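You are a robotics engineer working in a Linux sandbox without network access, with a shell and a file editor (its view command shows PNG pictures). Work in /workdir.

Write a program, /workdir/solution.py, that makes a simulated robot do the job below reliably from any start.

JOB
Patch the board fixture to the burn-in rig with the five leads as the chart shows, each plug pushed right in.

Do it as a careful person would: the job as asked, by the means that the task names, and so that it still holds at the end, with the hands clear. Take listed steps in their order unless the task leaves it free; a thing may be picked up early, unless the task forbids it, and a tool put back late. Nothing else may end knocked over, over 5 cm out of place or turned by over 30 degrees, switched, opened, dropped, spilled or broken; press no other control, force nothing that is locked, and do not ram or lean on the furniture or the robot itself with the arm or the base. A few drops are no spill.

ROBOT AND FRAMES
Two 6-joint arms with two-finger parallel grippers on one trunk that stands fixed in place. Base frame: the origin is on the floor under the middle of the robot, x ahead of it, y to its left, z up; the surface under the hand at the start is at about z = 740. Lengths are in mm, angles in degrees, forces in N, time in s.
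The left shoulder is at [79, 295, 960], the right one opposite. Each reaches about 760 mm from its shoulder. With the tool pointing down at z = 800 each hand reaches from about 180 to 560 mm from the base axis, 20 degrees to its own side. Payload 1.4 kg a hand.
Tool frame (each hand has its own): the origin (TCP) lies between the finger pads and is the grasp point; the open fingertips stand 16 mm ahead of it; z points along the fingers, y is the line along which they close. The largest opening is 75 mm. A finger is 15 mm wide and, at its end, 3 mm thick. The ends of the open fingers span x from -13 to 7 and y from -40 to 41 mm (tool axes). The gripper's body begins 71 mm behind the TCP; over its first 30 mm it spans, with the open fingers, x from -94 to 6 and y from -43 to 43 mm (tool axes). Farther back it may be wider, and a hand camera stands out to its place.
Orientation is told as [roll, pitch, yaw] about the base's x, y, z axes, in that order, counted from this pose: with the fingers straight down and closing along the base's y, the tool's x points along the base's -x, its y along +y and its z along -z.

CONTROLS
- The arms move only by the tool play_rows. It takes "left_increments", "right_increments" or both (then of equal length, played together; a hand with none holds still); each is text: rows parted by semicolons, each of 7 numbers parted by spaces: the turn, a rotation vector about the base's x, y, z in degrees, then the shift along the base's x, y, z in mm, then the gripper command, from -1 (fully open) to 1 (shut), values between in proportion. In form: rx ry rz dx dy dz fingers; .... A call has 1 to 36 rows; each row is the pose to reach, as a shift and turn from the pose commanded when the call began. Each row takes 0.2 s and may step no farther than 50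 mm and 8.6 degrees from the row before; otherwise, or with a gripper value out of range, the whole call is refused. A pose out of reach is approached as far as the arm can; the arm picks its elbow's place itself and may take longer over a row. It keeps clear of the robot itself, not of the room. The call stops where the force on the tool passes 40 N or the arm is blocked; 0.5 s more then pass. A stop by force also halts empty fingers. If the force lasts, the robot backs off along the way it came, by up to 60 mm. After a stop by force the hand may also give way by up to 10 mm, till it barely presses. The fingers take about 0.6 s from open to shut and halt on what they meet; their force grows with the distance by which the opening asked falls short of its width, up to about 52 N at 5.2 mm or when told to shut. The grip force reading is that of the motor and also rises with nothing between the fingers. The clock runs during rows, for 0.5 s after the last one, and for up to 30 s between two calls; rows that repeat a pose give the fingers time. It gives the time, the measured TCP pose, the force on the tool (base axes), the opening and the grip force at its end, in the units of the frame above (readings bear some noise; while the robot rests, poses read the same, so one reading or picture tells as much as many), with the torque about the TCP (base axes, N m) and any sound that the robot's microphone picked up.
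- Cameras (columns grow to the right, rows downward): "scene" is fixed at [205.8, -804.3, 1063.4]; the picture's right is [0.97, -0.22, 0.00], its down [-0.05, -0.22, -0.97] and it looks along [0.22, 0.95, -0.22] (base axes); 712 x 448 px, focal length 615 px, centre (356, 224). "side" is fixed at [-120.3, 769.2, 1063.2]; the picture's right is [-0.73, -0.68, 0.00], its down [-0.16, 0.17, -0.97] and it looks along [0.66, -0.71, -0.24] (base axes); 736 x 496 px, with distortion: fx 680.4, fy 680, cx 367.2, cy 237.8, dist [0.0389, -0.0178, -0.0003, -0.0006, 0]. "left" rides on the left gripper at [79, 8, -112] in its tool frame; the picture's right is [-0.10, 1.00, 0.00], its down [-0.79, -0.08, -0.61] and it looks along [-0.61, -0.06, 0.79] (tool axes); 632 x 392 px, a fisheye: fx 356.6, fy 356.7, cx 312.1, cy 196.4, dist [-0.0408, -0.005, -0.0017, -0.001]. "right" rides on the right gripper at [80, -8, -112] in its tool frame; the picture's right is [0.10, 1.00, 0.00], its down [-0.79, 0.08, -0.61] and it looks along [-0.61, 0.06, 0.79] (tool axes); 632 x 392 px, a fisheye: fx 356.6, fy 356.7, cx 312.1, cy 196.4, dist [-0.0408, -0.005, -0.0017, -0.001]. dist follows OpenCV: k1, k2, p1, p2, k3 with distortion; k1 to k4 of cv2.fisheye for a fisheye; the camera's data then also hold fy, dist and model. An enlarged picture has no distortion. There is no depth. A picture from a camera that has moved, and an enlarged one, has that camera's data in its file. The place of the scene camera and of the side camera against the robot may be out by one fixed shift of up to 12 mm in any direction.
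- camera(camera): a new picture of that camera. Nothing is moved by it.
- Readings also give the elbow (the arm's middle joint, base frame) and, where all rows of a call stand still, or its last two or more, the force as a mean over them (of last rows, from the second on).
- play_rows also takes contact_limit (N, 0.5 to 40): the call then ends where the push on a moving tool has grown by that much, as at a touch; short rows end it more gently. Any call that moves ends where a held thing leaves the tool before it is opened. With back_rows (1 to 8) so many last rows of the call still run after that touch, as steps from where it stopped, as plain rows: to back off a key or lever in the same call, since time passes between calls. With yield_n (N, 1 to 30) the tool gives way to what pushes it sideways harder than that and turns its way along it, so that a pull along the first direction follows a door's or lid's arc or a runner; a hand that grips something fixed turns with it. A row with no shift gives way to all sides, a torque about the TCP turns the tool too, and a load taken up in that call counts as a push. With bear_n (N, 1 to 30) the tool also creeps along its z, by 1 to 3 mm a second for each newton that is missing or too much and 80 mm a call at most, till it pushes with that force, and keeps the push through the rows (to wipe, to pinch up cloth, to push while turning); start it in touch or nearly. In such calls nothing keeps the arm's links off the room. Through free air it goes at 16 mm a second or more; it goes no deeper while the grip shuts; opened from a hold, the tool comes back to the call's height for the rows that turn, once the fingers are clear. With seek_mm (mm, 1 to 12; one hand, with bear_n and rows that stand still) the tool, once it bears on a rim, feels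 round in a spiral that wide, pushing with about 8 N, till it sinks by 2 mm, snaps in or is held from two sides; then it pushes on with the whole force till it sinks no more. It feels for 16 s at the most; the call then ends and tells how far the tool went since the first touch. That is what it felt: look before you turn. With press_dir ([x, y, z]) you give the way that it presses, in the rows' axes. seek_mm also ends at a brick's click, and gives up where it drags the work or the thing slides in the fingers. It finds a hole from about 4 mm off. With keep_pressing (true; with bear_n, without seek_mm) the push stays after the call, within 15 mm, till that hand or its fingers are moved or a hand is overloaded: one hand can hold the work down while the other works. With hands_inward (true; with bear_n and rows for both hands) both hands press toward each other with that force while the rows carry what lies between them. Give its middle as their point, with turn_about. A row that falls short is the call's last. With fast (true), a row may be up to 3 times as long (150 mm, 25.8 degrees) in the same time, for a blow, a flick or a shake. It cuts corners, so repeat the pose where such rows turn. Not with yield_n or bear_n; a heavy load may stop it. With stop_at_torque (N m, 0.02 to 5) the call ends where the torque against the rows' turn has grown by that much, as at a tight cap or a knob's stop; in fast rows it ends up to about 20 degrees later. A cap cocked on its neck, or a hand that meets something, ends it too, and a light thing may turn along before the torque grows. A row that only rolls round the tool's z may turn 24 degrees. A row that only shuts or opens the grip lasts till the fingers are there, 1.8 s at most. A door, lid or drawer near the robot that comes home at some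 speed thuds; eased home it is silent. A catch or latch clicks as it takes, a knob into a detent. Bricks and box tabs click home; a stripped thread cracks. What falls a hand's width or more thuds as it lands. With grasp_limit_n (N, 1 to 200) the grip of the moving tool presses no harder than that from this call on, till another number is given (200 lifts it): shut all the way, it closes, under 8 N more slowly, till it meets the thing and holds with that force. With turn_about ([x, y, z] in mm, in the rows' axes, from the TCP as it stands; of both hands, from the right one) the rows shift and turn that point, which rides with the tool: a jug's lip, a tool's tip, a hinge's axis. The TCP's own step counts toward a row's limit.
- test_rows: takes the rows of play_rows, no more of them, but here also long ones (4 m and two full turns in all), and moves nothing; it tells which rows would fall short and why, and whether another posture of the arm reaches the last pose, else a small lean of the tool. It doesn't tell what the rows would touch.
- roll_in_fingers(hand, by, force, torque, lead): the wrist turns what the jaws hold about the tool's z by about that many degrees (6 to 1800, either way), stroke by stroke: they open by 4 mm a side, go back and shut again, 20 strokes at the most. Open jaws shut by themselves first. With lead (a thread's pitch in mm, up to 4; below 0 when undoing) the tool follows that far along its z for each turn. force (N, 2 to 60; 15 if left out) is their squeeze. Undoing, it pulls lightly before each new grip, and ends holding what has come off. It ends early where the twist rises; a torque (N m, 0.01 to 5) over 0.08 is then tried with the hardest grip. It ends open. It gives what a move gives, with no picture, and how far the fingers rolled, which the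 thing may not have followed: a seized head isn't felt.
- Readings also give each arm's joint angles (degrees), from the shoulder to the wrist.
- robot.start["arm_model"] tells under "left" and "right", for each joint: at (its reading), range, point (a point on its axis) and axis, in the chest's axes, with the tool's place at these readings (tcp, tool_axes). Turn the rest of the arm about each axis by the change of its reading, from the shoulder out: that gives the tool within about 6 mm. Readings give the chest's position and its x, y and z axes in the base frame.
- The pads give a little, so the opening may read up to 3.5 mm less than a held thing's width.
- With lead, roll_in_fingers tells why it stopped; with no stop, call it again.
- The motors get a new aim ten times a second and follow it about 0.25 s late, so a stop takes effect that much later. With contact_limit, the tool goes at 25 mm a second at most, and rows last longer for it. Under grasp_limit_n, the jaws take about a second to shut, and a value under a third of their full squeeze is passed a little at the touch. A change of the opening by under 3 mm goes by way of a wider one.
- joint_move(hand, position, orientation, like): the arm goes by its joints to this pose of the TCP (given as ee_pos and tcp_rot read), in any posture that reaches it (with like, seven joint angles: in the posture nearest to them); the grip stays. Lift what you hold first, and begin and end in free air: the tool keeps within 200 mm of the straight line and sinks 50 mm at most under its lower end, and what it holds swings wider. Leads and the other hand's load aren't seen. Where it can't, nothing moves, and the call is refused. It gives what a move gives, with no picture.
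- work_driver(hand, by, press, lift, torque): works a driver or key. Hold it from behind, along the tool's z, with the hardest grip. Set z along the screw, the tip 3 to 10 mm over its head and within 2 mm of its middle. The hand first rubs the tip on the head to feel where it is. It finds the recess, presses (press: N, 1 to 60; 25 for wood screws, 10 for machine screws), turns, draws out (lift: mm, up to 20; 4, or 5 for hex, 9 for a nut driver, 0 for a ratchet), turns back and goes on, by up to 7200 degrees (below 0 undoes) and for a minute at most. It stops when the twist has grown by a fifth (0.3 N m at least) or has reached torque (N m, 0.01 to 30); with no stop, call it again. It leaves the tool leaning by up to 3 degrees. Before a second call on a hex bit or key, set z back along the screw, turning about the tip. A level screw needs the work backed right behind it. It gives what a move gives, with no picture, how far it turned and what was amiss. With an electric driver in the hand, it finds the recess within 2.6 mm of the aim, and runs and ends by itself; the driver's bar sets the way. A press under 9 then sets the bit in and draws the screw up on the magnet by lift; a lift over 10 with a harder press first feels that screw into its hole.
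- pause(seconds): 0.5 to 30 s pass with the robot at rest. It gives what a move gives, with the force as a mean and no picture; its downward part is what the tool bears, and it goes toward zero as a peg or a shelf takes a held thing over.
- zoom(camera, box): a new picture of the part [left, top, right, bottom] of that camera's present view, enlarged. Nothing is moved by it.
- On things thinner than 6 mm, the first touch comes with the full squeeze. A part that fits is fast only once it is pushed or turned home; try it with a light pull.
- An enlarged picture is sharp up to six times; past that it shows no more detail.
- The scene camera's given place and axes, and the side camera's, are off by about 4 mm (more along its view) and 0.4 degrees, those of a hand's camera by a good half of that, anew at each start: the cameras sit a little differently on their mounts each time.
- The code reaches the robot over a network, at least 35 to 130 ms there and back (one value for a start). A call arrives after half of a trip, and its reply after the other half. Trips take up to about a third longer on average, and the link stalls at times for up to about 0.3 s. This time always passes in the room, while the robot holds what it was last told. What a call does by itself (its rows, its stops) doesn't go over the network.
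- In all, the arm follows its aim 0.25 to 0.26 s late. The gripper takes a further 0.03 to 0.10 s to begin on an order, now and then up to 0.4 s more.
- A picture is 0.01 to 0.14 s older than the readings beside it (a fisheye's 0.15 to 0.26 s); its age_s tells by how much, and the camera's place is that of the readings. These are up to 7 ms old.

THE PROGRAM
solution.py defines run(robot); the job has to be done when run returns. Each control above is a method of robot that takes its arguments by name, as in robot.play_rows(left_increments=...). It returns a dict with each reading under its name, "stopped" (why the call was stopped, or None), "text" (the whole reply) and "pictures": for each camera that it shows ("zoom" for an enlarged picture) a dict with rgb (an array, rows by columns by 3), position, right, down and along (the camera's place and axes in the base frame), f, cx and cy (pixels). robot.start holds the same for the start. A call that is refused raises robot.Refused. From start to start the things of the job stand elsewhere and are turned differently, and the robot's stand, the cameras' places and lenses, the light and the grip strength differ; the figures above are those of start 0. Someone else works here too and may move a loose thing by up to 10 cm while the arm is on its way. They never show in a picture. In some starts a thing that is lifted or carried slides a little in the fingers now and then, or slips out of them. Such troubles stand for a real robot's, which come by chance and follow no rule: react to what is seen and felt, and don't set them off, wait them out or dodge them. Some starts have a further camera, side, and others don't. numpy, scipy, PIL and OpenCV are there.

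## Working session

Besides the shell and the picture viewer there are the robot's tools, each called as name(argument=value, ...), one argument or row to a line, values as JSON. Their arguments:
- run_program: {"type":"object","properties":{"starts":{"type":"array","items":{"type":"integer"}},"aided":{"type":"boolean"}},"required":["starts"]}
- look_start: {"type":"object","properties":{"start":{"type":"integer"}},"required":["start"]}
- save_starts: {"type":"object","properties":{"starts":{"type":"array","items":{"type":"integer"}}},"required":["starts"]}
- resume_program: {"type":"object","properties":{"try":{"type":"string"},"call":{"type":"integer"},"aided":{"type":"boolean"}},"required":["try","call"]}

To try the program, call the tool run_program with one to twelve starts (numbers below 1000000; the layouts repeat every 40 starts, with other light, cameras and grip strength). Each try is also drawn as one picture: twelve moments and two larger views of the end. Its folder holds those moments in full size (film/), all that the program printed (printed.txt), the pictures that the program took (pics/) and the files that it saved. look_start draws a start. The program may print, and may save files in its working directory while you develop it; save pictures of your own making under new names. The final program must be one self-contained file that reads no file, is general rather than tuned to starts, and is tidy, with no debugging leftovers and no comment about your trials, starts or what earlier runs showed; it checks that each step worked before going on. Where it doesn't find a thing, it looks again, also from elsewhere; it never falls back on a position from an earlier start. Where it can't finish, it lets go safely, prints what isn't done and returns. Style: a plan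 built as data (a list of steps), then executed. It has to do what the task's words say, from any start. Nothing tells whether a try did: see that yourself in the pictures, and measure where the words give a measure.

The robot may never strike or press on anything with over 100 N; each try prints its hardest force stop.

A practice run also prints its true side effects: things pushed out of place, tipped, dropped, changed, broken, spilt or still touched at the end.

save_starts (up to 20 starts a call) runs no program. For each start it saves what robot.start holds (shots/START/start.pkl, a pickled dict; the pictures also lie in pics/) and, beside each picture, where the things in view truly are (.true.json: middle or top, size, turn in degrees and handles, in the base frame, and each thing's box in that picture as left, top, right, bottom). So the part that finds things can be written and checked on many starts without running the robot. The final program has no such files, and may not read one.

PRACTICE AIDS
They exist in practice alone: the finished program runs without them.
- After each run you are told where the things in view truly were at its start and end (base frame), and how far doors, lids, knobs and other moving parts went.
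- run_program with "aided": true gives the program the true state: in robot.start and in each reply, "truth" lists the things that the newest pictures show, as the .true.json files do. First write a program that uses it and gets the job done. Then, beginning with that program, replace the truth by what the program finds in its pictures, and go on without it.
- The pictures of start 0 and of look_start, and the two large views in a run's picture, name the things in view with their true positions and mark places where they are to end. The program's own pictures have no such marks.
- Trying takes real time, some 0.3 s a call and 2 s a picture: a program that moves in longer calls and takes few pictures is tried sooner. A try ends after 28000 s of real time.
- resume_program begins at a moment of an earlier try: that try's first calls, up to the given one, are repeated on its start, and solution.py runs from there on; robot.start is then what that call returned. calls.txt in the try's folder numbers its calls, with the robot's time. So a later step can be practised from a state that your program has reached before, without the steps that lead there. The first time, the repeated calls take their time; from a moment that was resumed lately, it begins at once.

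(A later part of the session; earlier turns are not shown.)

View /workdir/dev/m1.png

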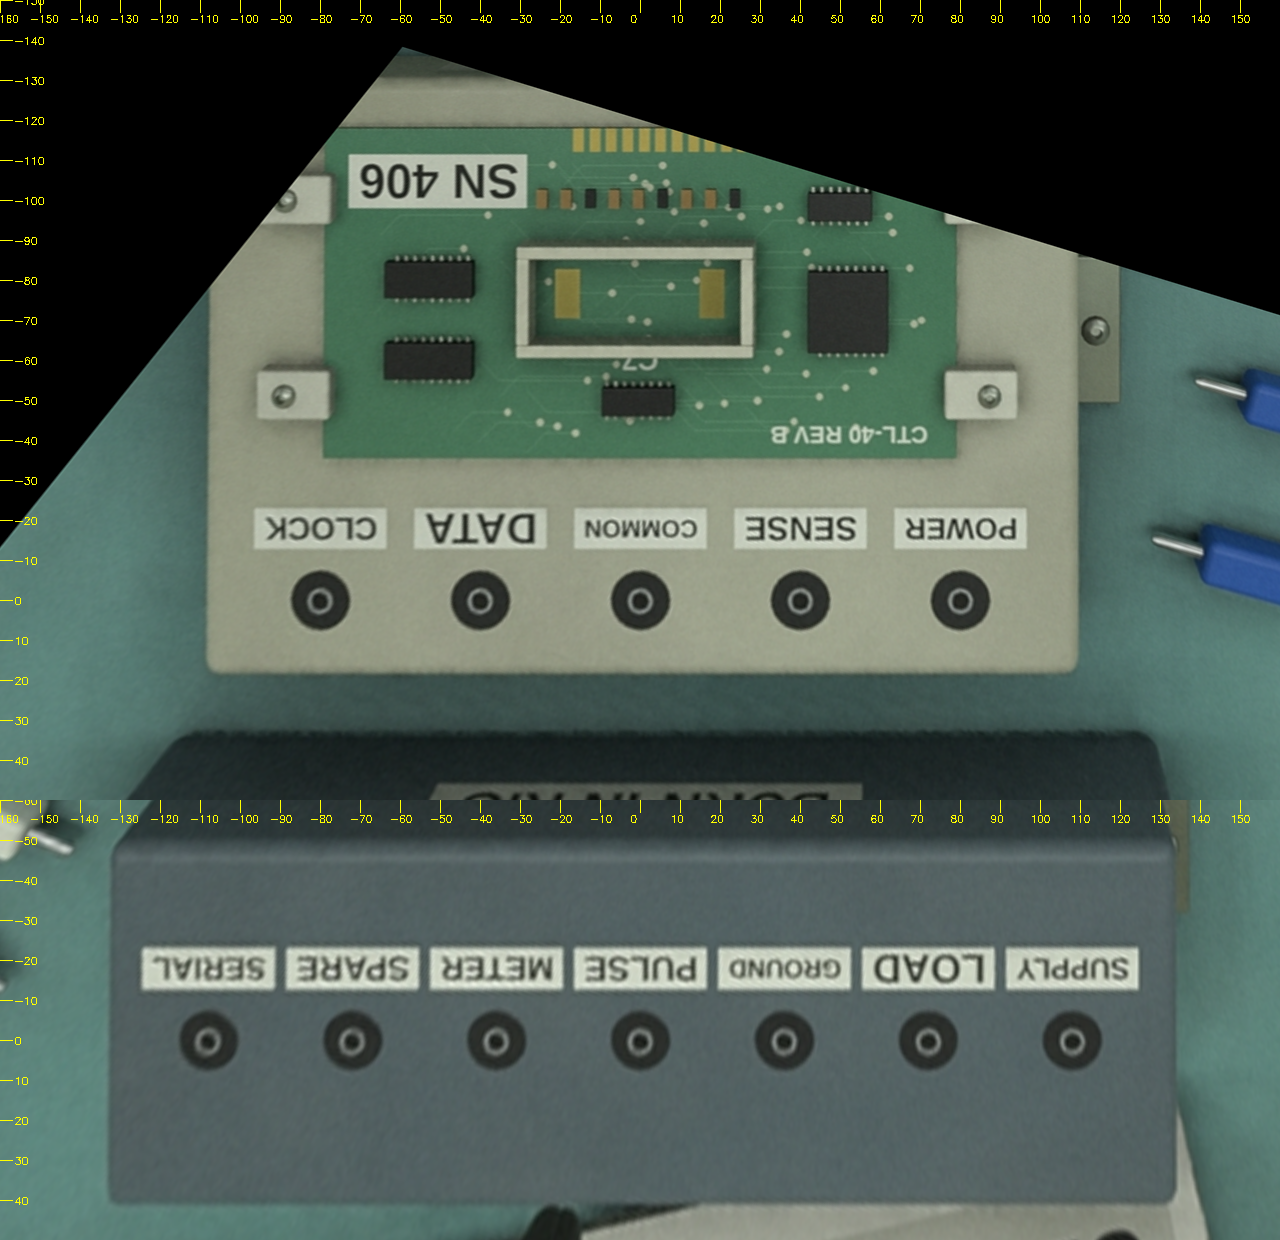

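```bash
cd /workdir; ls; ls dev runs; cat dev/kin.py dev/lib0.py dev/cam.py dev/ut.py
```

```text
dev
pics
runs
shots
solution.py
start0
dev:
an4.py
ba0.py
cam.py
e1.py
e2.py
e3.py
e4.py
e5.py
kin.py
lib0.py
m1.png
m2.png
mont.py
plot.py
ut.py

runs:
003_start0
004_start0
005_start0
006_start0
007_start1
007_start11
007_start6
008_start12
008_start2
009_start12
009_start2
010_start0
import numpy as np
from scipy.spatial.transform import Rotation as Rot
R0=np.diag([-1.,1.,-1.])
def rpy2R(r): return Rot.from_euler('xyz',r,degrees=True).as_matrix()@R0
def rv(v): return Rot.from_rotvec(v,degrees=True).as_matrix()
def logR(R): return Rot.from_matrix(R).as_rotvec(degrees=True)
def rodr(a,t):
    K=np.array([[0,-a[2],a[1]],[a[2],0,-a[0]],[-a[1],a[0],0]])
    return np.eye(3)+np.sin(t)*K+(1-np.cos(t))*K@K
class Kin:
    J=[0,1,3,4,5,6]
    def __init__(s,start,hand):
        m=start['arm_model'][hand]; c=np.array(start['chest position']); A=np.array(start['chest axes']).T
        s.q0=np.array(m['at'])[s.J]; s.lim=np.array(m['range'])[s.J]
        s.P=np.array(m['point'])[s.J]@A.T+c; s.A=np.array(m['axis'])[s.J]@A.T; s.A/=np.linalg.norm(s.A,axis=1)[:,None]
        s.p0=A@np.array(m['tcp'])+c; s.R0=Rot.from_matrix(A@np.array(m['tool_axes']).T).as_matrix()
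    def fk(s,q,full=False):
        R=np.eye(3); t=np.zeros(3); P=[];A=[]
        for i in range(6):
            P.append(R@s.P[i]+t); A.append(R@s.A[i])
            Ri=rodr(s.A[i],np.radians(q[i]-s.q0[i])); t=R@(s.P[i]-Ri@s.P[i])+t; R=R@Ri
        p=R@s.p0+t
        return (p,R@s.R0,np.array(P),np.array(A)) if full else (p,R@s.R0)
    def ik(s,p,R,q=None,it=40):
        q=np.array(s.q0 if q is None else q,float)
        for k in range(it):
            pc,Rc,P,A=s.fk(q,True)
            e=np.r_[p-pc,200*np.radians(logR(R@Rc.T))]
            if np.linalg.norm(e)<0.2: break
            J=np.c_[np.cross(A,pc-P),200*A].T
            dq=np.degrees(np.linalg.solve(J.T@J+30*np.eye(6),J.T@e))
            q=q+dq*min(1,25/np.abs(dq).max())
            q[2]=max(q[2],1)
        return q,np.linalg.norm(e)
    def margin(s,q): return min((q-s.lim[:,0]).min(),(s.lim[:,1]-q).min())
np.set_printoptions(precision=1,suppress=True,linewidth=200)
class Bot:
    def __init__(s,robot,model=None):
        s.r=robot; s.last=robot.start; s.grip={'left':-1,'right':-1}
        s.st=dict(robot.start)
    def pose(s,h): return np.array(s.st[h+'_ee_pos']),rpy2R(s.st[h+'_tcp_rot'])
    def upd(s,r):
        s.st.update({k:v for k,v in r.items() if k!='pictures'}); s.last=r; return r
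    def rows(s,h,p,R,step=30,ang=7,hold=0,grip=None):
        p0,Rc=s.pose(h); d=np.asarray(p)-p0; w=logR(R@Rc.T)
        if grip is not None: s.grip[h]=grip
        n=int(max(1,np.ceil(np.linalg.norm(d)/step),np.ceil(np.linalg.norm(w)/ang)))
        fr=[(i+1)/n for i in range(n)]+[1]*hold
        return ';'.join(' '.join('%.2f'%v for v in (*(w*f),*(d*f),s.grip[h])) for f in fr)
    def go(s,h,p,R=None,step=30,ang=7,hold=0,grip=None,say=True,**kw):
        if R is None: R=s.pose(h)[1]
        r=s.upd(s.r.play_rows(**{h+'_increments':s.rows(h,p,R,step,ang,hold,grip)},**kw))
        if say: s.say(h,p,R)
        return r
    def say(s,h,p=None,R=None):
        pm,Rm=s.pose(h); r=s.last
        print('t',r['clock'],h,'pos',pm,'err',None if p is None else pm-p,None if R is None else logR(Rm@R.T),'F',r[h+'_ft_force'],'w',r[h+'_width'],r[h+'_grasp_force'],'q',r[h+'_joint angles'],r['stopped'],[ (k,v) for k,v in r.items() if not k.startswith(('left_','right_','chest','left joints','right joints')) and k not in('text','stopped','clock','truth','pictures')])
def toolR(yaw,pitch=0,roll=0):
    return rv([0,0,yaw])@rv([0,pitch,0])@rv([roll,0,0])@R0
def plugs(r,name=''):
    return [(t['name'],t['centre'],t.get('tilt')) for t in r['truth'] if 'plug' in t['name'] and name in t['name']]
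import numpy as np, cv2
class Cam:
    def __init__(s,d):
        s.p=np.array(d['position'],float); M=np.array([d['right'],d['down'],d['along']],float).T
        U,_,V=np.linalg.svd(M); s.R=U@V
        s.f=np.array([d['f'],d.get('fy',d['f'])],float); s.c=np.array([d['cx'],d['cy']],float)
        s.model=d.get('model'); s.k=np.array(d.get('dist',[0]*5),float); s.rgb=d.get('rgb')
    def pix(s,X):
        X=np.asarray(X,float); z=np.maximum(X[...,2:],1e-6); u=X[...,:2]/z
        if s.model=='fisheye':
            r=np.maximum(np.linalg.norm(X[...,:2],axis=-1,keepdims=True),1e-9); t=np.arctan2(r,X[...,2:]); t2=t*t
            u=X[...,:2]/r*t*(1+t2*(s.k[0]+t2*(s.k[1]+t2*(s.k[2]+t2*s.k[3]))))
        elif s.model:
            r2=np.minimum((u*u).sum(-1,keepdims=True),1.5); u=u*(1+r2*(s.k[0]+r2*s.k[1]))
        return u*s.f+s.c
    def proj(s,P): return s.pix((np.asarray(P,float)-s.p)@s.R)
    def dirs(s,uv):
        u=(np.asarray(uv,float)-s.c)/s.f
        if s.model=='fisheye':
            r=np.maximum(np.linalg.norm(u,axis=-1,keepdims=True),1e-9); t=r.copy()
            for _ in range(8):
                t2=t*t; t=r/(1+t2*(s.k[0]+t2*(s.k[1]+t2*(s.k[2]+t2*s.k[3]))))
            return np.concatenate([u/r*np.sin(t),np.cos(t)],-1)
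        if s.model:
            v=u.copy()
            for _ in range(5):
                r2=(v*v).sum(-1,keepdims=True); v=u/(1+r2*(s.k[0]+r2*s.k[1]))
            u=v
        d=np.concatenate([u,np.ones_like(u[...,:1])],-1); return d/np.linalg.norm(d,axis=-1,keepdims=True)
    def ray(s,uv): return s.dirs(uv)@s.R.T
    def onz(s,uv,z):
        d=s.ray(uv); return s.p+d*((z-s.p[2])/d[...,2:])
import json,glob,cv2,numpy as np
from cam import Cam
np.set_printoptions(precision=1,suppress=True,linewidth=200)
def loadd(f):
    d=json.load(open(f.replace('.png','.json'))); d['rgb']=cv2.imread(f)[...,::-1].copy(); return d
def load(f): return Cam(loadd(f))
```

```bash
cd /workdir; cat dev/ba0.py; cat dev/e4.py; cat dev/e5.py; cat dev/mont.py; cat dev/plot.py
```

```text
from ut import *
from kin import *
from scipy.optimize import least_squares
from scipy.ndimage import map_coordinates as mc, gaussian_filter as gf
p='../runs/010_start0/pics/'
s=1/0.8
G={'004':{('f',0):(640-506,141),('f',1):(750-506,102),('f',2):(869-506,59),('r',0):(706-506,452),('r',1):(785-506,433),('r',2):(869-506,412),('r',3):(958-506,391)},
'009':{('r',0):(79,891-506),('r',1):(174,864-506),('r',2):(275,834-506),('r',3):(384,802-506)},
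'010':{('r',4):(598-506,754-506),('r',5):(725-506,716-506),('r',6):(863-506,676-506)},
'013':{**{('f',k):(u-1517,v-506) for k,(u,v) in enumerate([(1587,699),(1661,673),(1739,645),(1822,615),(1910,583)])},**{('r',k):(u-1517,v-506) for k,(u,v) in enumerate([(1628,897),(1682,882),(1739,867),(1798,851),(1860,834),(1925,816),(1993,798)])}},
'016':{**{('f',k):(u-506,v-1011) for k,(u,v) in enumerate([(618,1267),(672,1251),(728,1235),(788,1217),(851,1198)])},**{('r',k):(u-506,v-1011) for k,(u,v) in enumerate([(647,1395),(687,1386),(729,1377),(772,1366),(817,1356),(863,1345),(912,1334)])}}}
names=list(G); cams=[load(p+n+'_zoom.png') for n in names]
gray=[gf(cv2.cvtColor(c.rgb,cv2.COLOR_RGB2GRAY).astype(float),0.6) for c in cams]
# x: rig x,y,z,yaw,pitch | rd, flw,flh,foff, rlw,rlh,roff | cams
x0=np.r_[503.8,67.6,795,0,36, 7.2, 33,11,17, 33,10,17,np.zeros(6*len(cams))]
def W(x,b,P):
    P=np.asarray(P,float); P=np.c_[P,np.zeros(len(P))]
    return P+[402.5,67.9,771] if b=='f' else P@rv([0,0,x[3]]).T+x[:3]
def pr(x,c,X):
    y=x[12+6*c:18+6*c]; C=cams[c]; return C.pix((X-C.p-y[3:])@(rv(y[:3])@C.R))
vk=lambda x,b,k:(k-2)*40 if b=='f' else (k-3)*x[4]
def prior(x): return np.r_[(x[12:].reshape(-1,6)/[4,4,4,10,10,10]).ravel(),(x[:12]-x0[:12])/10]
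def res0(x): return np.r_[np.concatenate([(pr(x,c,W(x,b,[[0,vk(x,b,k)]]))[0]-np.array(uv)*s) for c,n in enumerate(names) for (b,k),uv in G[n].items()]),prior(x),(x[5:12]-x0[5:12])]
x=least_squares(res0,x0).x
def model(x,b,k):
    v=vk(x,b,k); t=np.arange(24)*np.pi/12; N=[np.c_[np.cos(t),np.sin(t)]]; P=[N[0]*x[5]+[0,v]]; S=[np.ones(24)]
    w,h,o=x[6:9] if b=='f' else x[9:12]
    for sg in (1,-1):
        P.append(np.c_[np.full(10,-o+sg*h/2),v+np.linspace(-.45,.45,10)*w]); N.append(np.tile([sg,0],(10,1))); S.append(-np.ones(10))
        P.append(np.c_[-o+np.linspace(-.4,.4,5)*h,np.full(5,v+sg*w/2)]); N.append(np.tile([0,sg],(5,1))); S.append(-np.ones(5))
    return np.vstack(P),np.vstack(N),np.concatenate(S)
for rad in (2.5,1.5,.8,.5):
    ob=[]
    for c,n in enumerate(names):
        for b,k in G[n]:
            P,N,S=model(x,b,k); t=np.linspace(-rad,rad,61)
            uv=pr(x,c,W(x,b,(P[:,None]+N[:,None]*t[:,None]).reshape(-1,2))).reshape(len(P),-1,2)
            pf=mc(gray[c],[uv[...,1]-.5,uv[...,0]-.5],order=3,mode='nearest'); g=np.gradient(pf,axis=1)*S[:,None]
            # outermost strong edge for labels
            i=g.argmax(1); q=uv[np.arange(len(P)),i]; ok=(i>0)&(i<60)&(q.min(1)>2)&(q.max(1)<630)
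            T=pr(x,c,W(x,b,P+.1*N[:,::-1]*[1,-1]))-uv[:,30]; nn=T[:,::-1]*[1,-1]; nn/=np.linalg.norm(nn,axis=1)[:,None]
            ob.append((c,b,k,q,nn,ok))
    def res(x): return np.r_[np.concatenate([(((pr(x,c,W(x,b,model(x,b,k)[0]))-q)*nn).sum(1))[ok]/.3 for c,b,k,q,nn,ok in ob]),prior(x)]
    r=least_squares(res,x,loss='cauchy'); x=r.x; np.set_printoptions(precision=2); print(x[:12],np.median(np.abs(r.fun))*.3)
print(x[12:].reshape(-1,6))
ims=[]
for c,b in ((4,'f'),(4,'r')):
    us,vs=np.meshgrid(np.arange(-150 if b=='f' else -60,50,.25),np.arange(-160,160,.25),indexing='ij')
    uv=pr(x,c,W(x,b,np.c_[us.ravel(),vs.ravel()])).reshape(*us.shape,2).astype(np.float32)-.5
    im=cv2.remap(cams[c].rgb[...,::-1],uv[...,0],uv[...,1],2).copy()
    for u in range(-150,50,10):
        y=int((u-us[0,0])*4); cv2.line(im,(0,y),(12,y),(0,255,255)); cv2.putText(im,str(u),(14,y+4),0,.35,(0,255,255))
    for v in range(-160,160,10):
        y=int((v+160)*4); cv2.line(im,(y,0),(y,12),(0,255,255)); cv2.putText(im,str(v),(y-10,22),0,.33,(0,255,255))
    ims.append(im)
cv2.imwrite('m1.png',np.vstack(ims))
# ring radius
for c,b,k in ((2,'r',5),(2,'r',4),(0,'f',1)):
    t=np.arange(48)*np.pi/24; rr=np.arange(0,4,.2)
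    uv=pr(x,c,W(x,b,(np.c_[np.cos(t),np.sin(t)][None]*rr[:,None,None]+[0,vk(x,b,k)]).reshape(-1,2)))
    print(mc(gray[c],[uv[:,1]-.5,uv[:,0]-.5],order=1).reshape(len(rr),-1).mean(1).round())
import pickle
def run(robot):
    rng=np.random.default_rng(1)
    H=('left','right'); K={h:Kin(robot.start,h) for h in H}
    cmd={h:(np.array(robot.start[h+'_ee_pos']),rpy2R(robot.start[h+'_tcp_rot'])) for h in H}
    qc={h:K[h].ik(*cmd[h])[0] for h in H}
    log=[]
    def move(qs,n=None,extra=(),tag=''):
        if n is None: n=int(max(1,max(np.abs(qs[h]-qc[h]).max() for h in H)//3+1))
        a={}
        for h in H:
            rows=[]
            for q in [qc[h]+f*(qs[h]-qc[h]) for f in np.arange(1,n+1)/n]+[qs[h]+e for e in extra]:
                p,R=K[h].fk(q); rows.append(' '.join('%.3f'%v for v in (*logR(R@cmd[h][1].T),*(p-cmd[h][0]),1)))
            a[h+'_increments']=';'.join(rows); cmd[h]=(p,R); qc[h]=qs[h].copy()
        r=robot.play_rows(**a); r.pop('pictures'); log.append(({h:qc[h].copy() for h in H},r,tag))
        if r['stopped'] or 'reach' in r['text']: print(r['text'])
        return r
    D=np.array([.45,0.75,-.95,1.1,-.85,.7])
    pats={'a':[D*a*(-1)**i for i,a in enumerate(np.linspace(1.8,0.7,8))]+[D*0],
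          'b':[D*a*(-1)**i for i,a in enumerate(np.linspace(1.5,0.6,6)) for _ in (0,1)]+[D*0],
          'c':[D*a*(-1)**i for i,a in enumerate(np.linspace(2.2,0.5,16))]+[D*0]}
    q0={'left':K['left'].ik(np.array([500,170,880]),toolR(-30,-53))[0],'right':K['right'].ik(np.array([420,-170,880]),toolR(10,-53))[0]}
    move(q0)
    for t,pt in pats.items():
        for i in range(12):
            move({h:q0[h]+rng.uniform(-1,1,6)*np.array([.6,.6,.6,1.5,1.5,1.5]) for h in H},n=1,extra=pt,tag=t)
    # press
    move({'left':K['left'].ik(np.array([430,430,860]),toolR(10,-35))[0],'right':K['right'].ik(np.array([430,-480,860]),toolR(-10,-35))[0]})
    q1={'left':K['left'].ik(np.array([430,430,752]),toolR(10,-35))[0],'right':K['right'].ik(np.array([430,-480,752]),toolR(-10,-35))[0]}
    move(q1)
    KP=np.array([80,80,80,5,5,5.])
    for F in ([0,0,-2],[0,0,-5],[0,0,-10],[0,0,-15],[0,0,-20],[0,5,-20],[0,-5,-20],[5,0,-20],[-5,0,-20],[0,0,-10],[0,0,0]):
        qs={}
        for h in H:
            p,R,P,A=K[h].fk(q1[h],True); tip=p+R@[0,0,14]
            qs[h]=q1[h]+np.degrees(np.cross(A,tip-P)@F/1000/KP)
        r=move(qs,extra=[D*0]*4,tag='p'); print(F,[(r[h+'_ee_pos'],r[h+'_tcp_rot'],r[h+'_mean force'],r[h+'_wrist_torque']) for h in H])
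    pickle.dump((robot.start['arm_model'],{k:v for k,v in robot.start.items() if k!='pictures'},log),open('log.pkl','wb'))
import pickle
def run(robot):
    b=Bot(robot); b.grip={'left':1,'right':1}
    b.go('right',[250,-250,1000])
    b.go('left',[470,70,900],toolR(-10,-5))
    robot.camera(camera='left')
    robot.zoom(camera='left',box=[120,0,340,130]);robot.zoom(camera='left',box=[290,0,510,130])
    b.go('left',[540,80,900],toolR(-10,-25))
    robot.camera(camera='left')
    robot.zoom(camera='left',box=[120,0,340,130]);robot.zoom(camera='left',box=[290,0,510,130])
    b.go('left',[400,70,960],toolR(-10,-5))
    robot.camera(camera='left')
    robot.zoom(camera='left',box=[170,0,450,150])
    b.go('left',[330,100,1000],toolR(-10,-25))
    robot.camera(camera='left')
    robot.zoom(camera='left',box=[170,0,450,150])
import sys, cv2, numpy as np
def mont(files,cols,out,scale=1.0,labels=None):
    ims=[cv2.imread(f) if isinstance(f,str) else f for f in files]
    h=max(i.shape[0] for i in ims); w=max(i.shape[1] for i in ims)
    rows=(len(ims)+cols-1)//cols
    M=np.zeros((rows*h,cols*w,3),np.uint8)
    for k,i in enumerate(ims):
        i=i.copy()
        if labels: cv2.putText(i,str(labels[k]),(5,18),0,0.6,(0,255,255),2)
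        M[k//cols*h:k//cols*h+i.shape[0],k%cols*w:k%cols*w+i.shape[1]]=i
    if scale!=1: M=cv2.resize(M,None,fx=scale,fy=scale,interpolation=cv2.INTER_AREA if scale<1 else cv2.INTER_CUBIC)
    cv2.imwrite(out,M)
if __name__=='__main__':
    mont(sys.argv[4:],int(sys.argv[2]),sys.argv[1],float(sys.argv[3]),labels=[s[-28:] for s in sys.argv[4:]])
import cv2,numpy as np
def panel(series,w=640,h=220,title='',xy=False):
    im=np.full((h,w,3),255,np.uint8); cols=[(200,0,0),(0,0,220),(0,150,0),(0,150,200),(150,0,150),(80,80,80)]
    S=[(np.arange(len(s)),np.asarray(s)) if not xy else (np.asarray(s[0]),np.asarray(s[1])) for s in series]
    X=np.concatenate([s[0] for s in S]);Y=np.concatenate([s[1] for s in S])
    x0,x1,y0,y1=X.min(),X.max()+1e-9,Y.min(),Y.max()+1e-9
    f=lambda x,y:(int(40+(x-x0)/(x1-x0)*(w-50)),int(h-15-(y-y0)/(y1-y0)*(h-35)))
    if y0<0<y1: cv2.line(im,f(x0,0),f(x1,0),(200,200,200))
    if x0<0<x1: cv2.line(im,f(0,y0),f(0,y1),(200,200,200))
    for (x,y),c in zip(S,cols):
        for i in range(len(x)):
            cv2.circle(im,f(x[i],y[i]),2,c,-1)
            if i and not xy: cv2.line(im,f(x[i-1],y[i-1]),f(x[i],y[i]),c)
    cv2.putText(im,f'{title}  x[{x0:.1f},{x1:.1f}]',(60,12),0,.4,(0,0,0)); cv2.putText(im,f'{y1:.2f}',(0,24),0,.4,(0,0,0)); cv2.putText(im,f'{y0:.2f}',(0,h-12),0,.4,(0,0,0))
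    return im
```

View /workdir/start0/pics/000_scene.png

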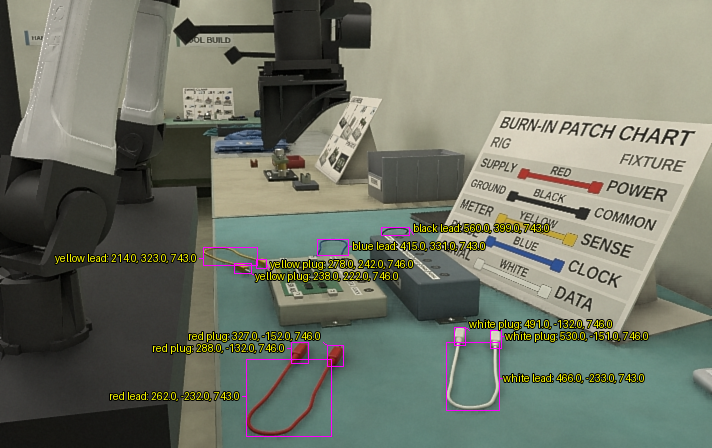

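```bash
cd /workdir; ls runs/005_start0/pics runs/006_start0/pics runs/010_start0/pics | grep -v json | tr '\n' ' '; cat runs/005_start0/calls.txt | cut -c1-150 | tail -55; cat dev/e2.py dev/e3.py
```

```text
runs/005_start0/pics: 029_left.png 031_left.png 033_left.png 035_left.png 037_left.png 040_left.png 041_scene.png 044_left.png 045_zoom.png 049_left.png 050_zoom.png 051_zoom.png 053_zoom.png 054_zoom.png 055_side.png  runs/006_start0/pics: 057_side.png 063_left.png 064_zoom.png 066_zoom.png 068_zoom.png 070_zoom.png 071_zoom.png 072_left.png 075_zoom.png 078_zoom.png 079_zoom.png  runs/010_start0/pics: 000_left.png 000_right.png 000_scene.png 000_side.png 003_left.png 004_zoom.png 005_zoom.png 008_left.png 009_zoom.png 010_zoom.png 012_left.png 013_zoom.png 015_left.png 016_zoom.png 1 2.6 s play_rows
2 3.3 s play_rows
3 3.4 s camera
4 4.5 s play_rows
5 5.3 s play_rows
6 5.3 s camera
7 5.4 s zoom
8 5.4 s zoom
9 8.3 s play_rows
10 8.4 s zoom
11 9.1 s play_rows
12 10.7 s play_rows
13 10.7 s zoom
14 10.8 s zoom
15 11.7 s play_rows
16 11.8 s camera
17 12.8 s play_rows
18 12.8 s camera
19 14.2 s play_rows
20 16.6 s play_rows
21 18.9 s play_rows
22 20.7 s play_rows
23 21.7 s pause
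24 21.8 s camera
25 22.9 s pause
26 22.9 s camera
27 23.9 s pause
28 24.0 s camera
29 25.0 s pause
30 25.1 s camera
31 26.1 s pause
32 26.2 s camera
33 27.2 s pause
34 27.2 s camera
35 27.3 s camera
36 29.3 s play_rows
37 30.0 s play_rows
38 30.1 s camera
39 30.1 s zoom
40 31.5 s play_rows
41 32.4 s play_rows
42 32.5 s camera
43 32.5 s zoom
44 32.6 s zoom
45 34.4 s play_rows
46 34.4 s zoom
47 34.5 s zoom
48 34.5 s camera
def run(robot):
    b=Bot(robot); h='right'; b.grip[h]=1
    b.go('left',[260,230,1000],toolR(-30,-53))
    b.go(h,[330,-80,1100],toolR(46,-50))
    b.go(h,[350,0,1220],toolR(46,-90))
    for i in range(6):
        robot.pause(seconds=0.5); r=robot.camera(camera='left'); print(r['clock'] if 'clock' in r else '',[t for t in r['truth'] if 'red' in t['name']])
    r=robot.camera(camera='scene'); print(plugs(r,'red'))
    P=np.array([t['centre'] for t in r['truth'] if t['name']=='red plug']); P=P[P[:,2].argmin()]
    R=toolR(-46,-53); u=rv([0,0,-46])@np.array([1,0,0])
    b.go('left',P-u*70+[0,0,10],R); b.go('left',P-u*70+[0,0,10],R)
    r=robot.camera(camera='left'); print(plugs(r,'red'))
    robot.zoom(camera='left',box=[230,100,390,260])
    T=P+[0,0,6]-R@[-3,0,6]
    b.go('left',T,R,step=15);b.go('left',T,R,step=15)
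    r=robot.camera(camera='left'); print(plugs(r,'red'))
    robot.zoom(camera='left',box=[230,130,390,290])
    robot.zoom(camera='scene',box=[180,100,420,260])
    b.go('left',*b.pose('left'),grip=1,hold=3)
    r=robot.zoom(camera='left',box=[230,130,390,290]); print(plugs(r,'red'))
    robot.zoom(camera='scene',box=[180,100,420,260])
    robot.camera(camera='side')
def run(robot):
    b=Bot(robot); b.grip={'left':1,'right':1}
    b.upd(robot.pause(seconds=0.5))
    b.go('right',[380,-30,1080],toolR(46,-70))
    R=toolR(-30,-53); S=np.array([503.7,175.3,795])
    def tip():
        r=robot.zoom(camera='left',box=[262,60,362,160])
        T=[t for t in r['truth'] if t['name']=='red plug']; t=min(T,key=lambda t:t['centre'][2]); print('tip',np.array(t['centre'])-[0,0,26]-S,t['tilt'])
        return np.array(t['centre'])-[0,0,26]
    b.go('left',[400,130,900],R)
    b.go('left',S+[0,0,70],R)
    robot.camera(camera='left')
    for dz in (15,8,5):
        b.go('left',b.pose('left')[0]+S+[0,0,dz]-tip(),R)
    tip()
    robot.zoom(camera='scene',box=[330,160,450,280])
    robot.camera(camera='left')
    r=b.go('left',b.pose('left')[0]+[0,0,-25],b.pose('left')[1],step=3,contact_limit=4)
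    tip()
    r=b.upd(robot.play_rows(left_increments='0 0 0 0 0 0 1;0 0 0 0 0 0 1',bear_n=15,seek_mm=4,press_dir=[0,0,-1])); print(r['text'])
    tip()
    robot.zoom(camera='scene',box=[330,160,450,280])
```

```bash
cd /workdir; P=runs/005_start0/pics; python dev/mont.py dev/m1.png 3 0.8 $P/040_left.png $P/044_left.png $P/049_left.png $P/045_zoom.png $P/050_zoom.png $P/053_zoom.png;  P=runs/006_start0/pics; python dev/mont.py dev/m2.png 3 0.8 $P/063_left.png $P/072_left.png $P/071_zoom.png $P/064_zoom.png $P/070_zoom.png $P/075_zoom.png
```

```text
(no output)
```

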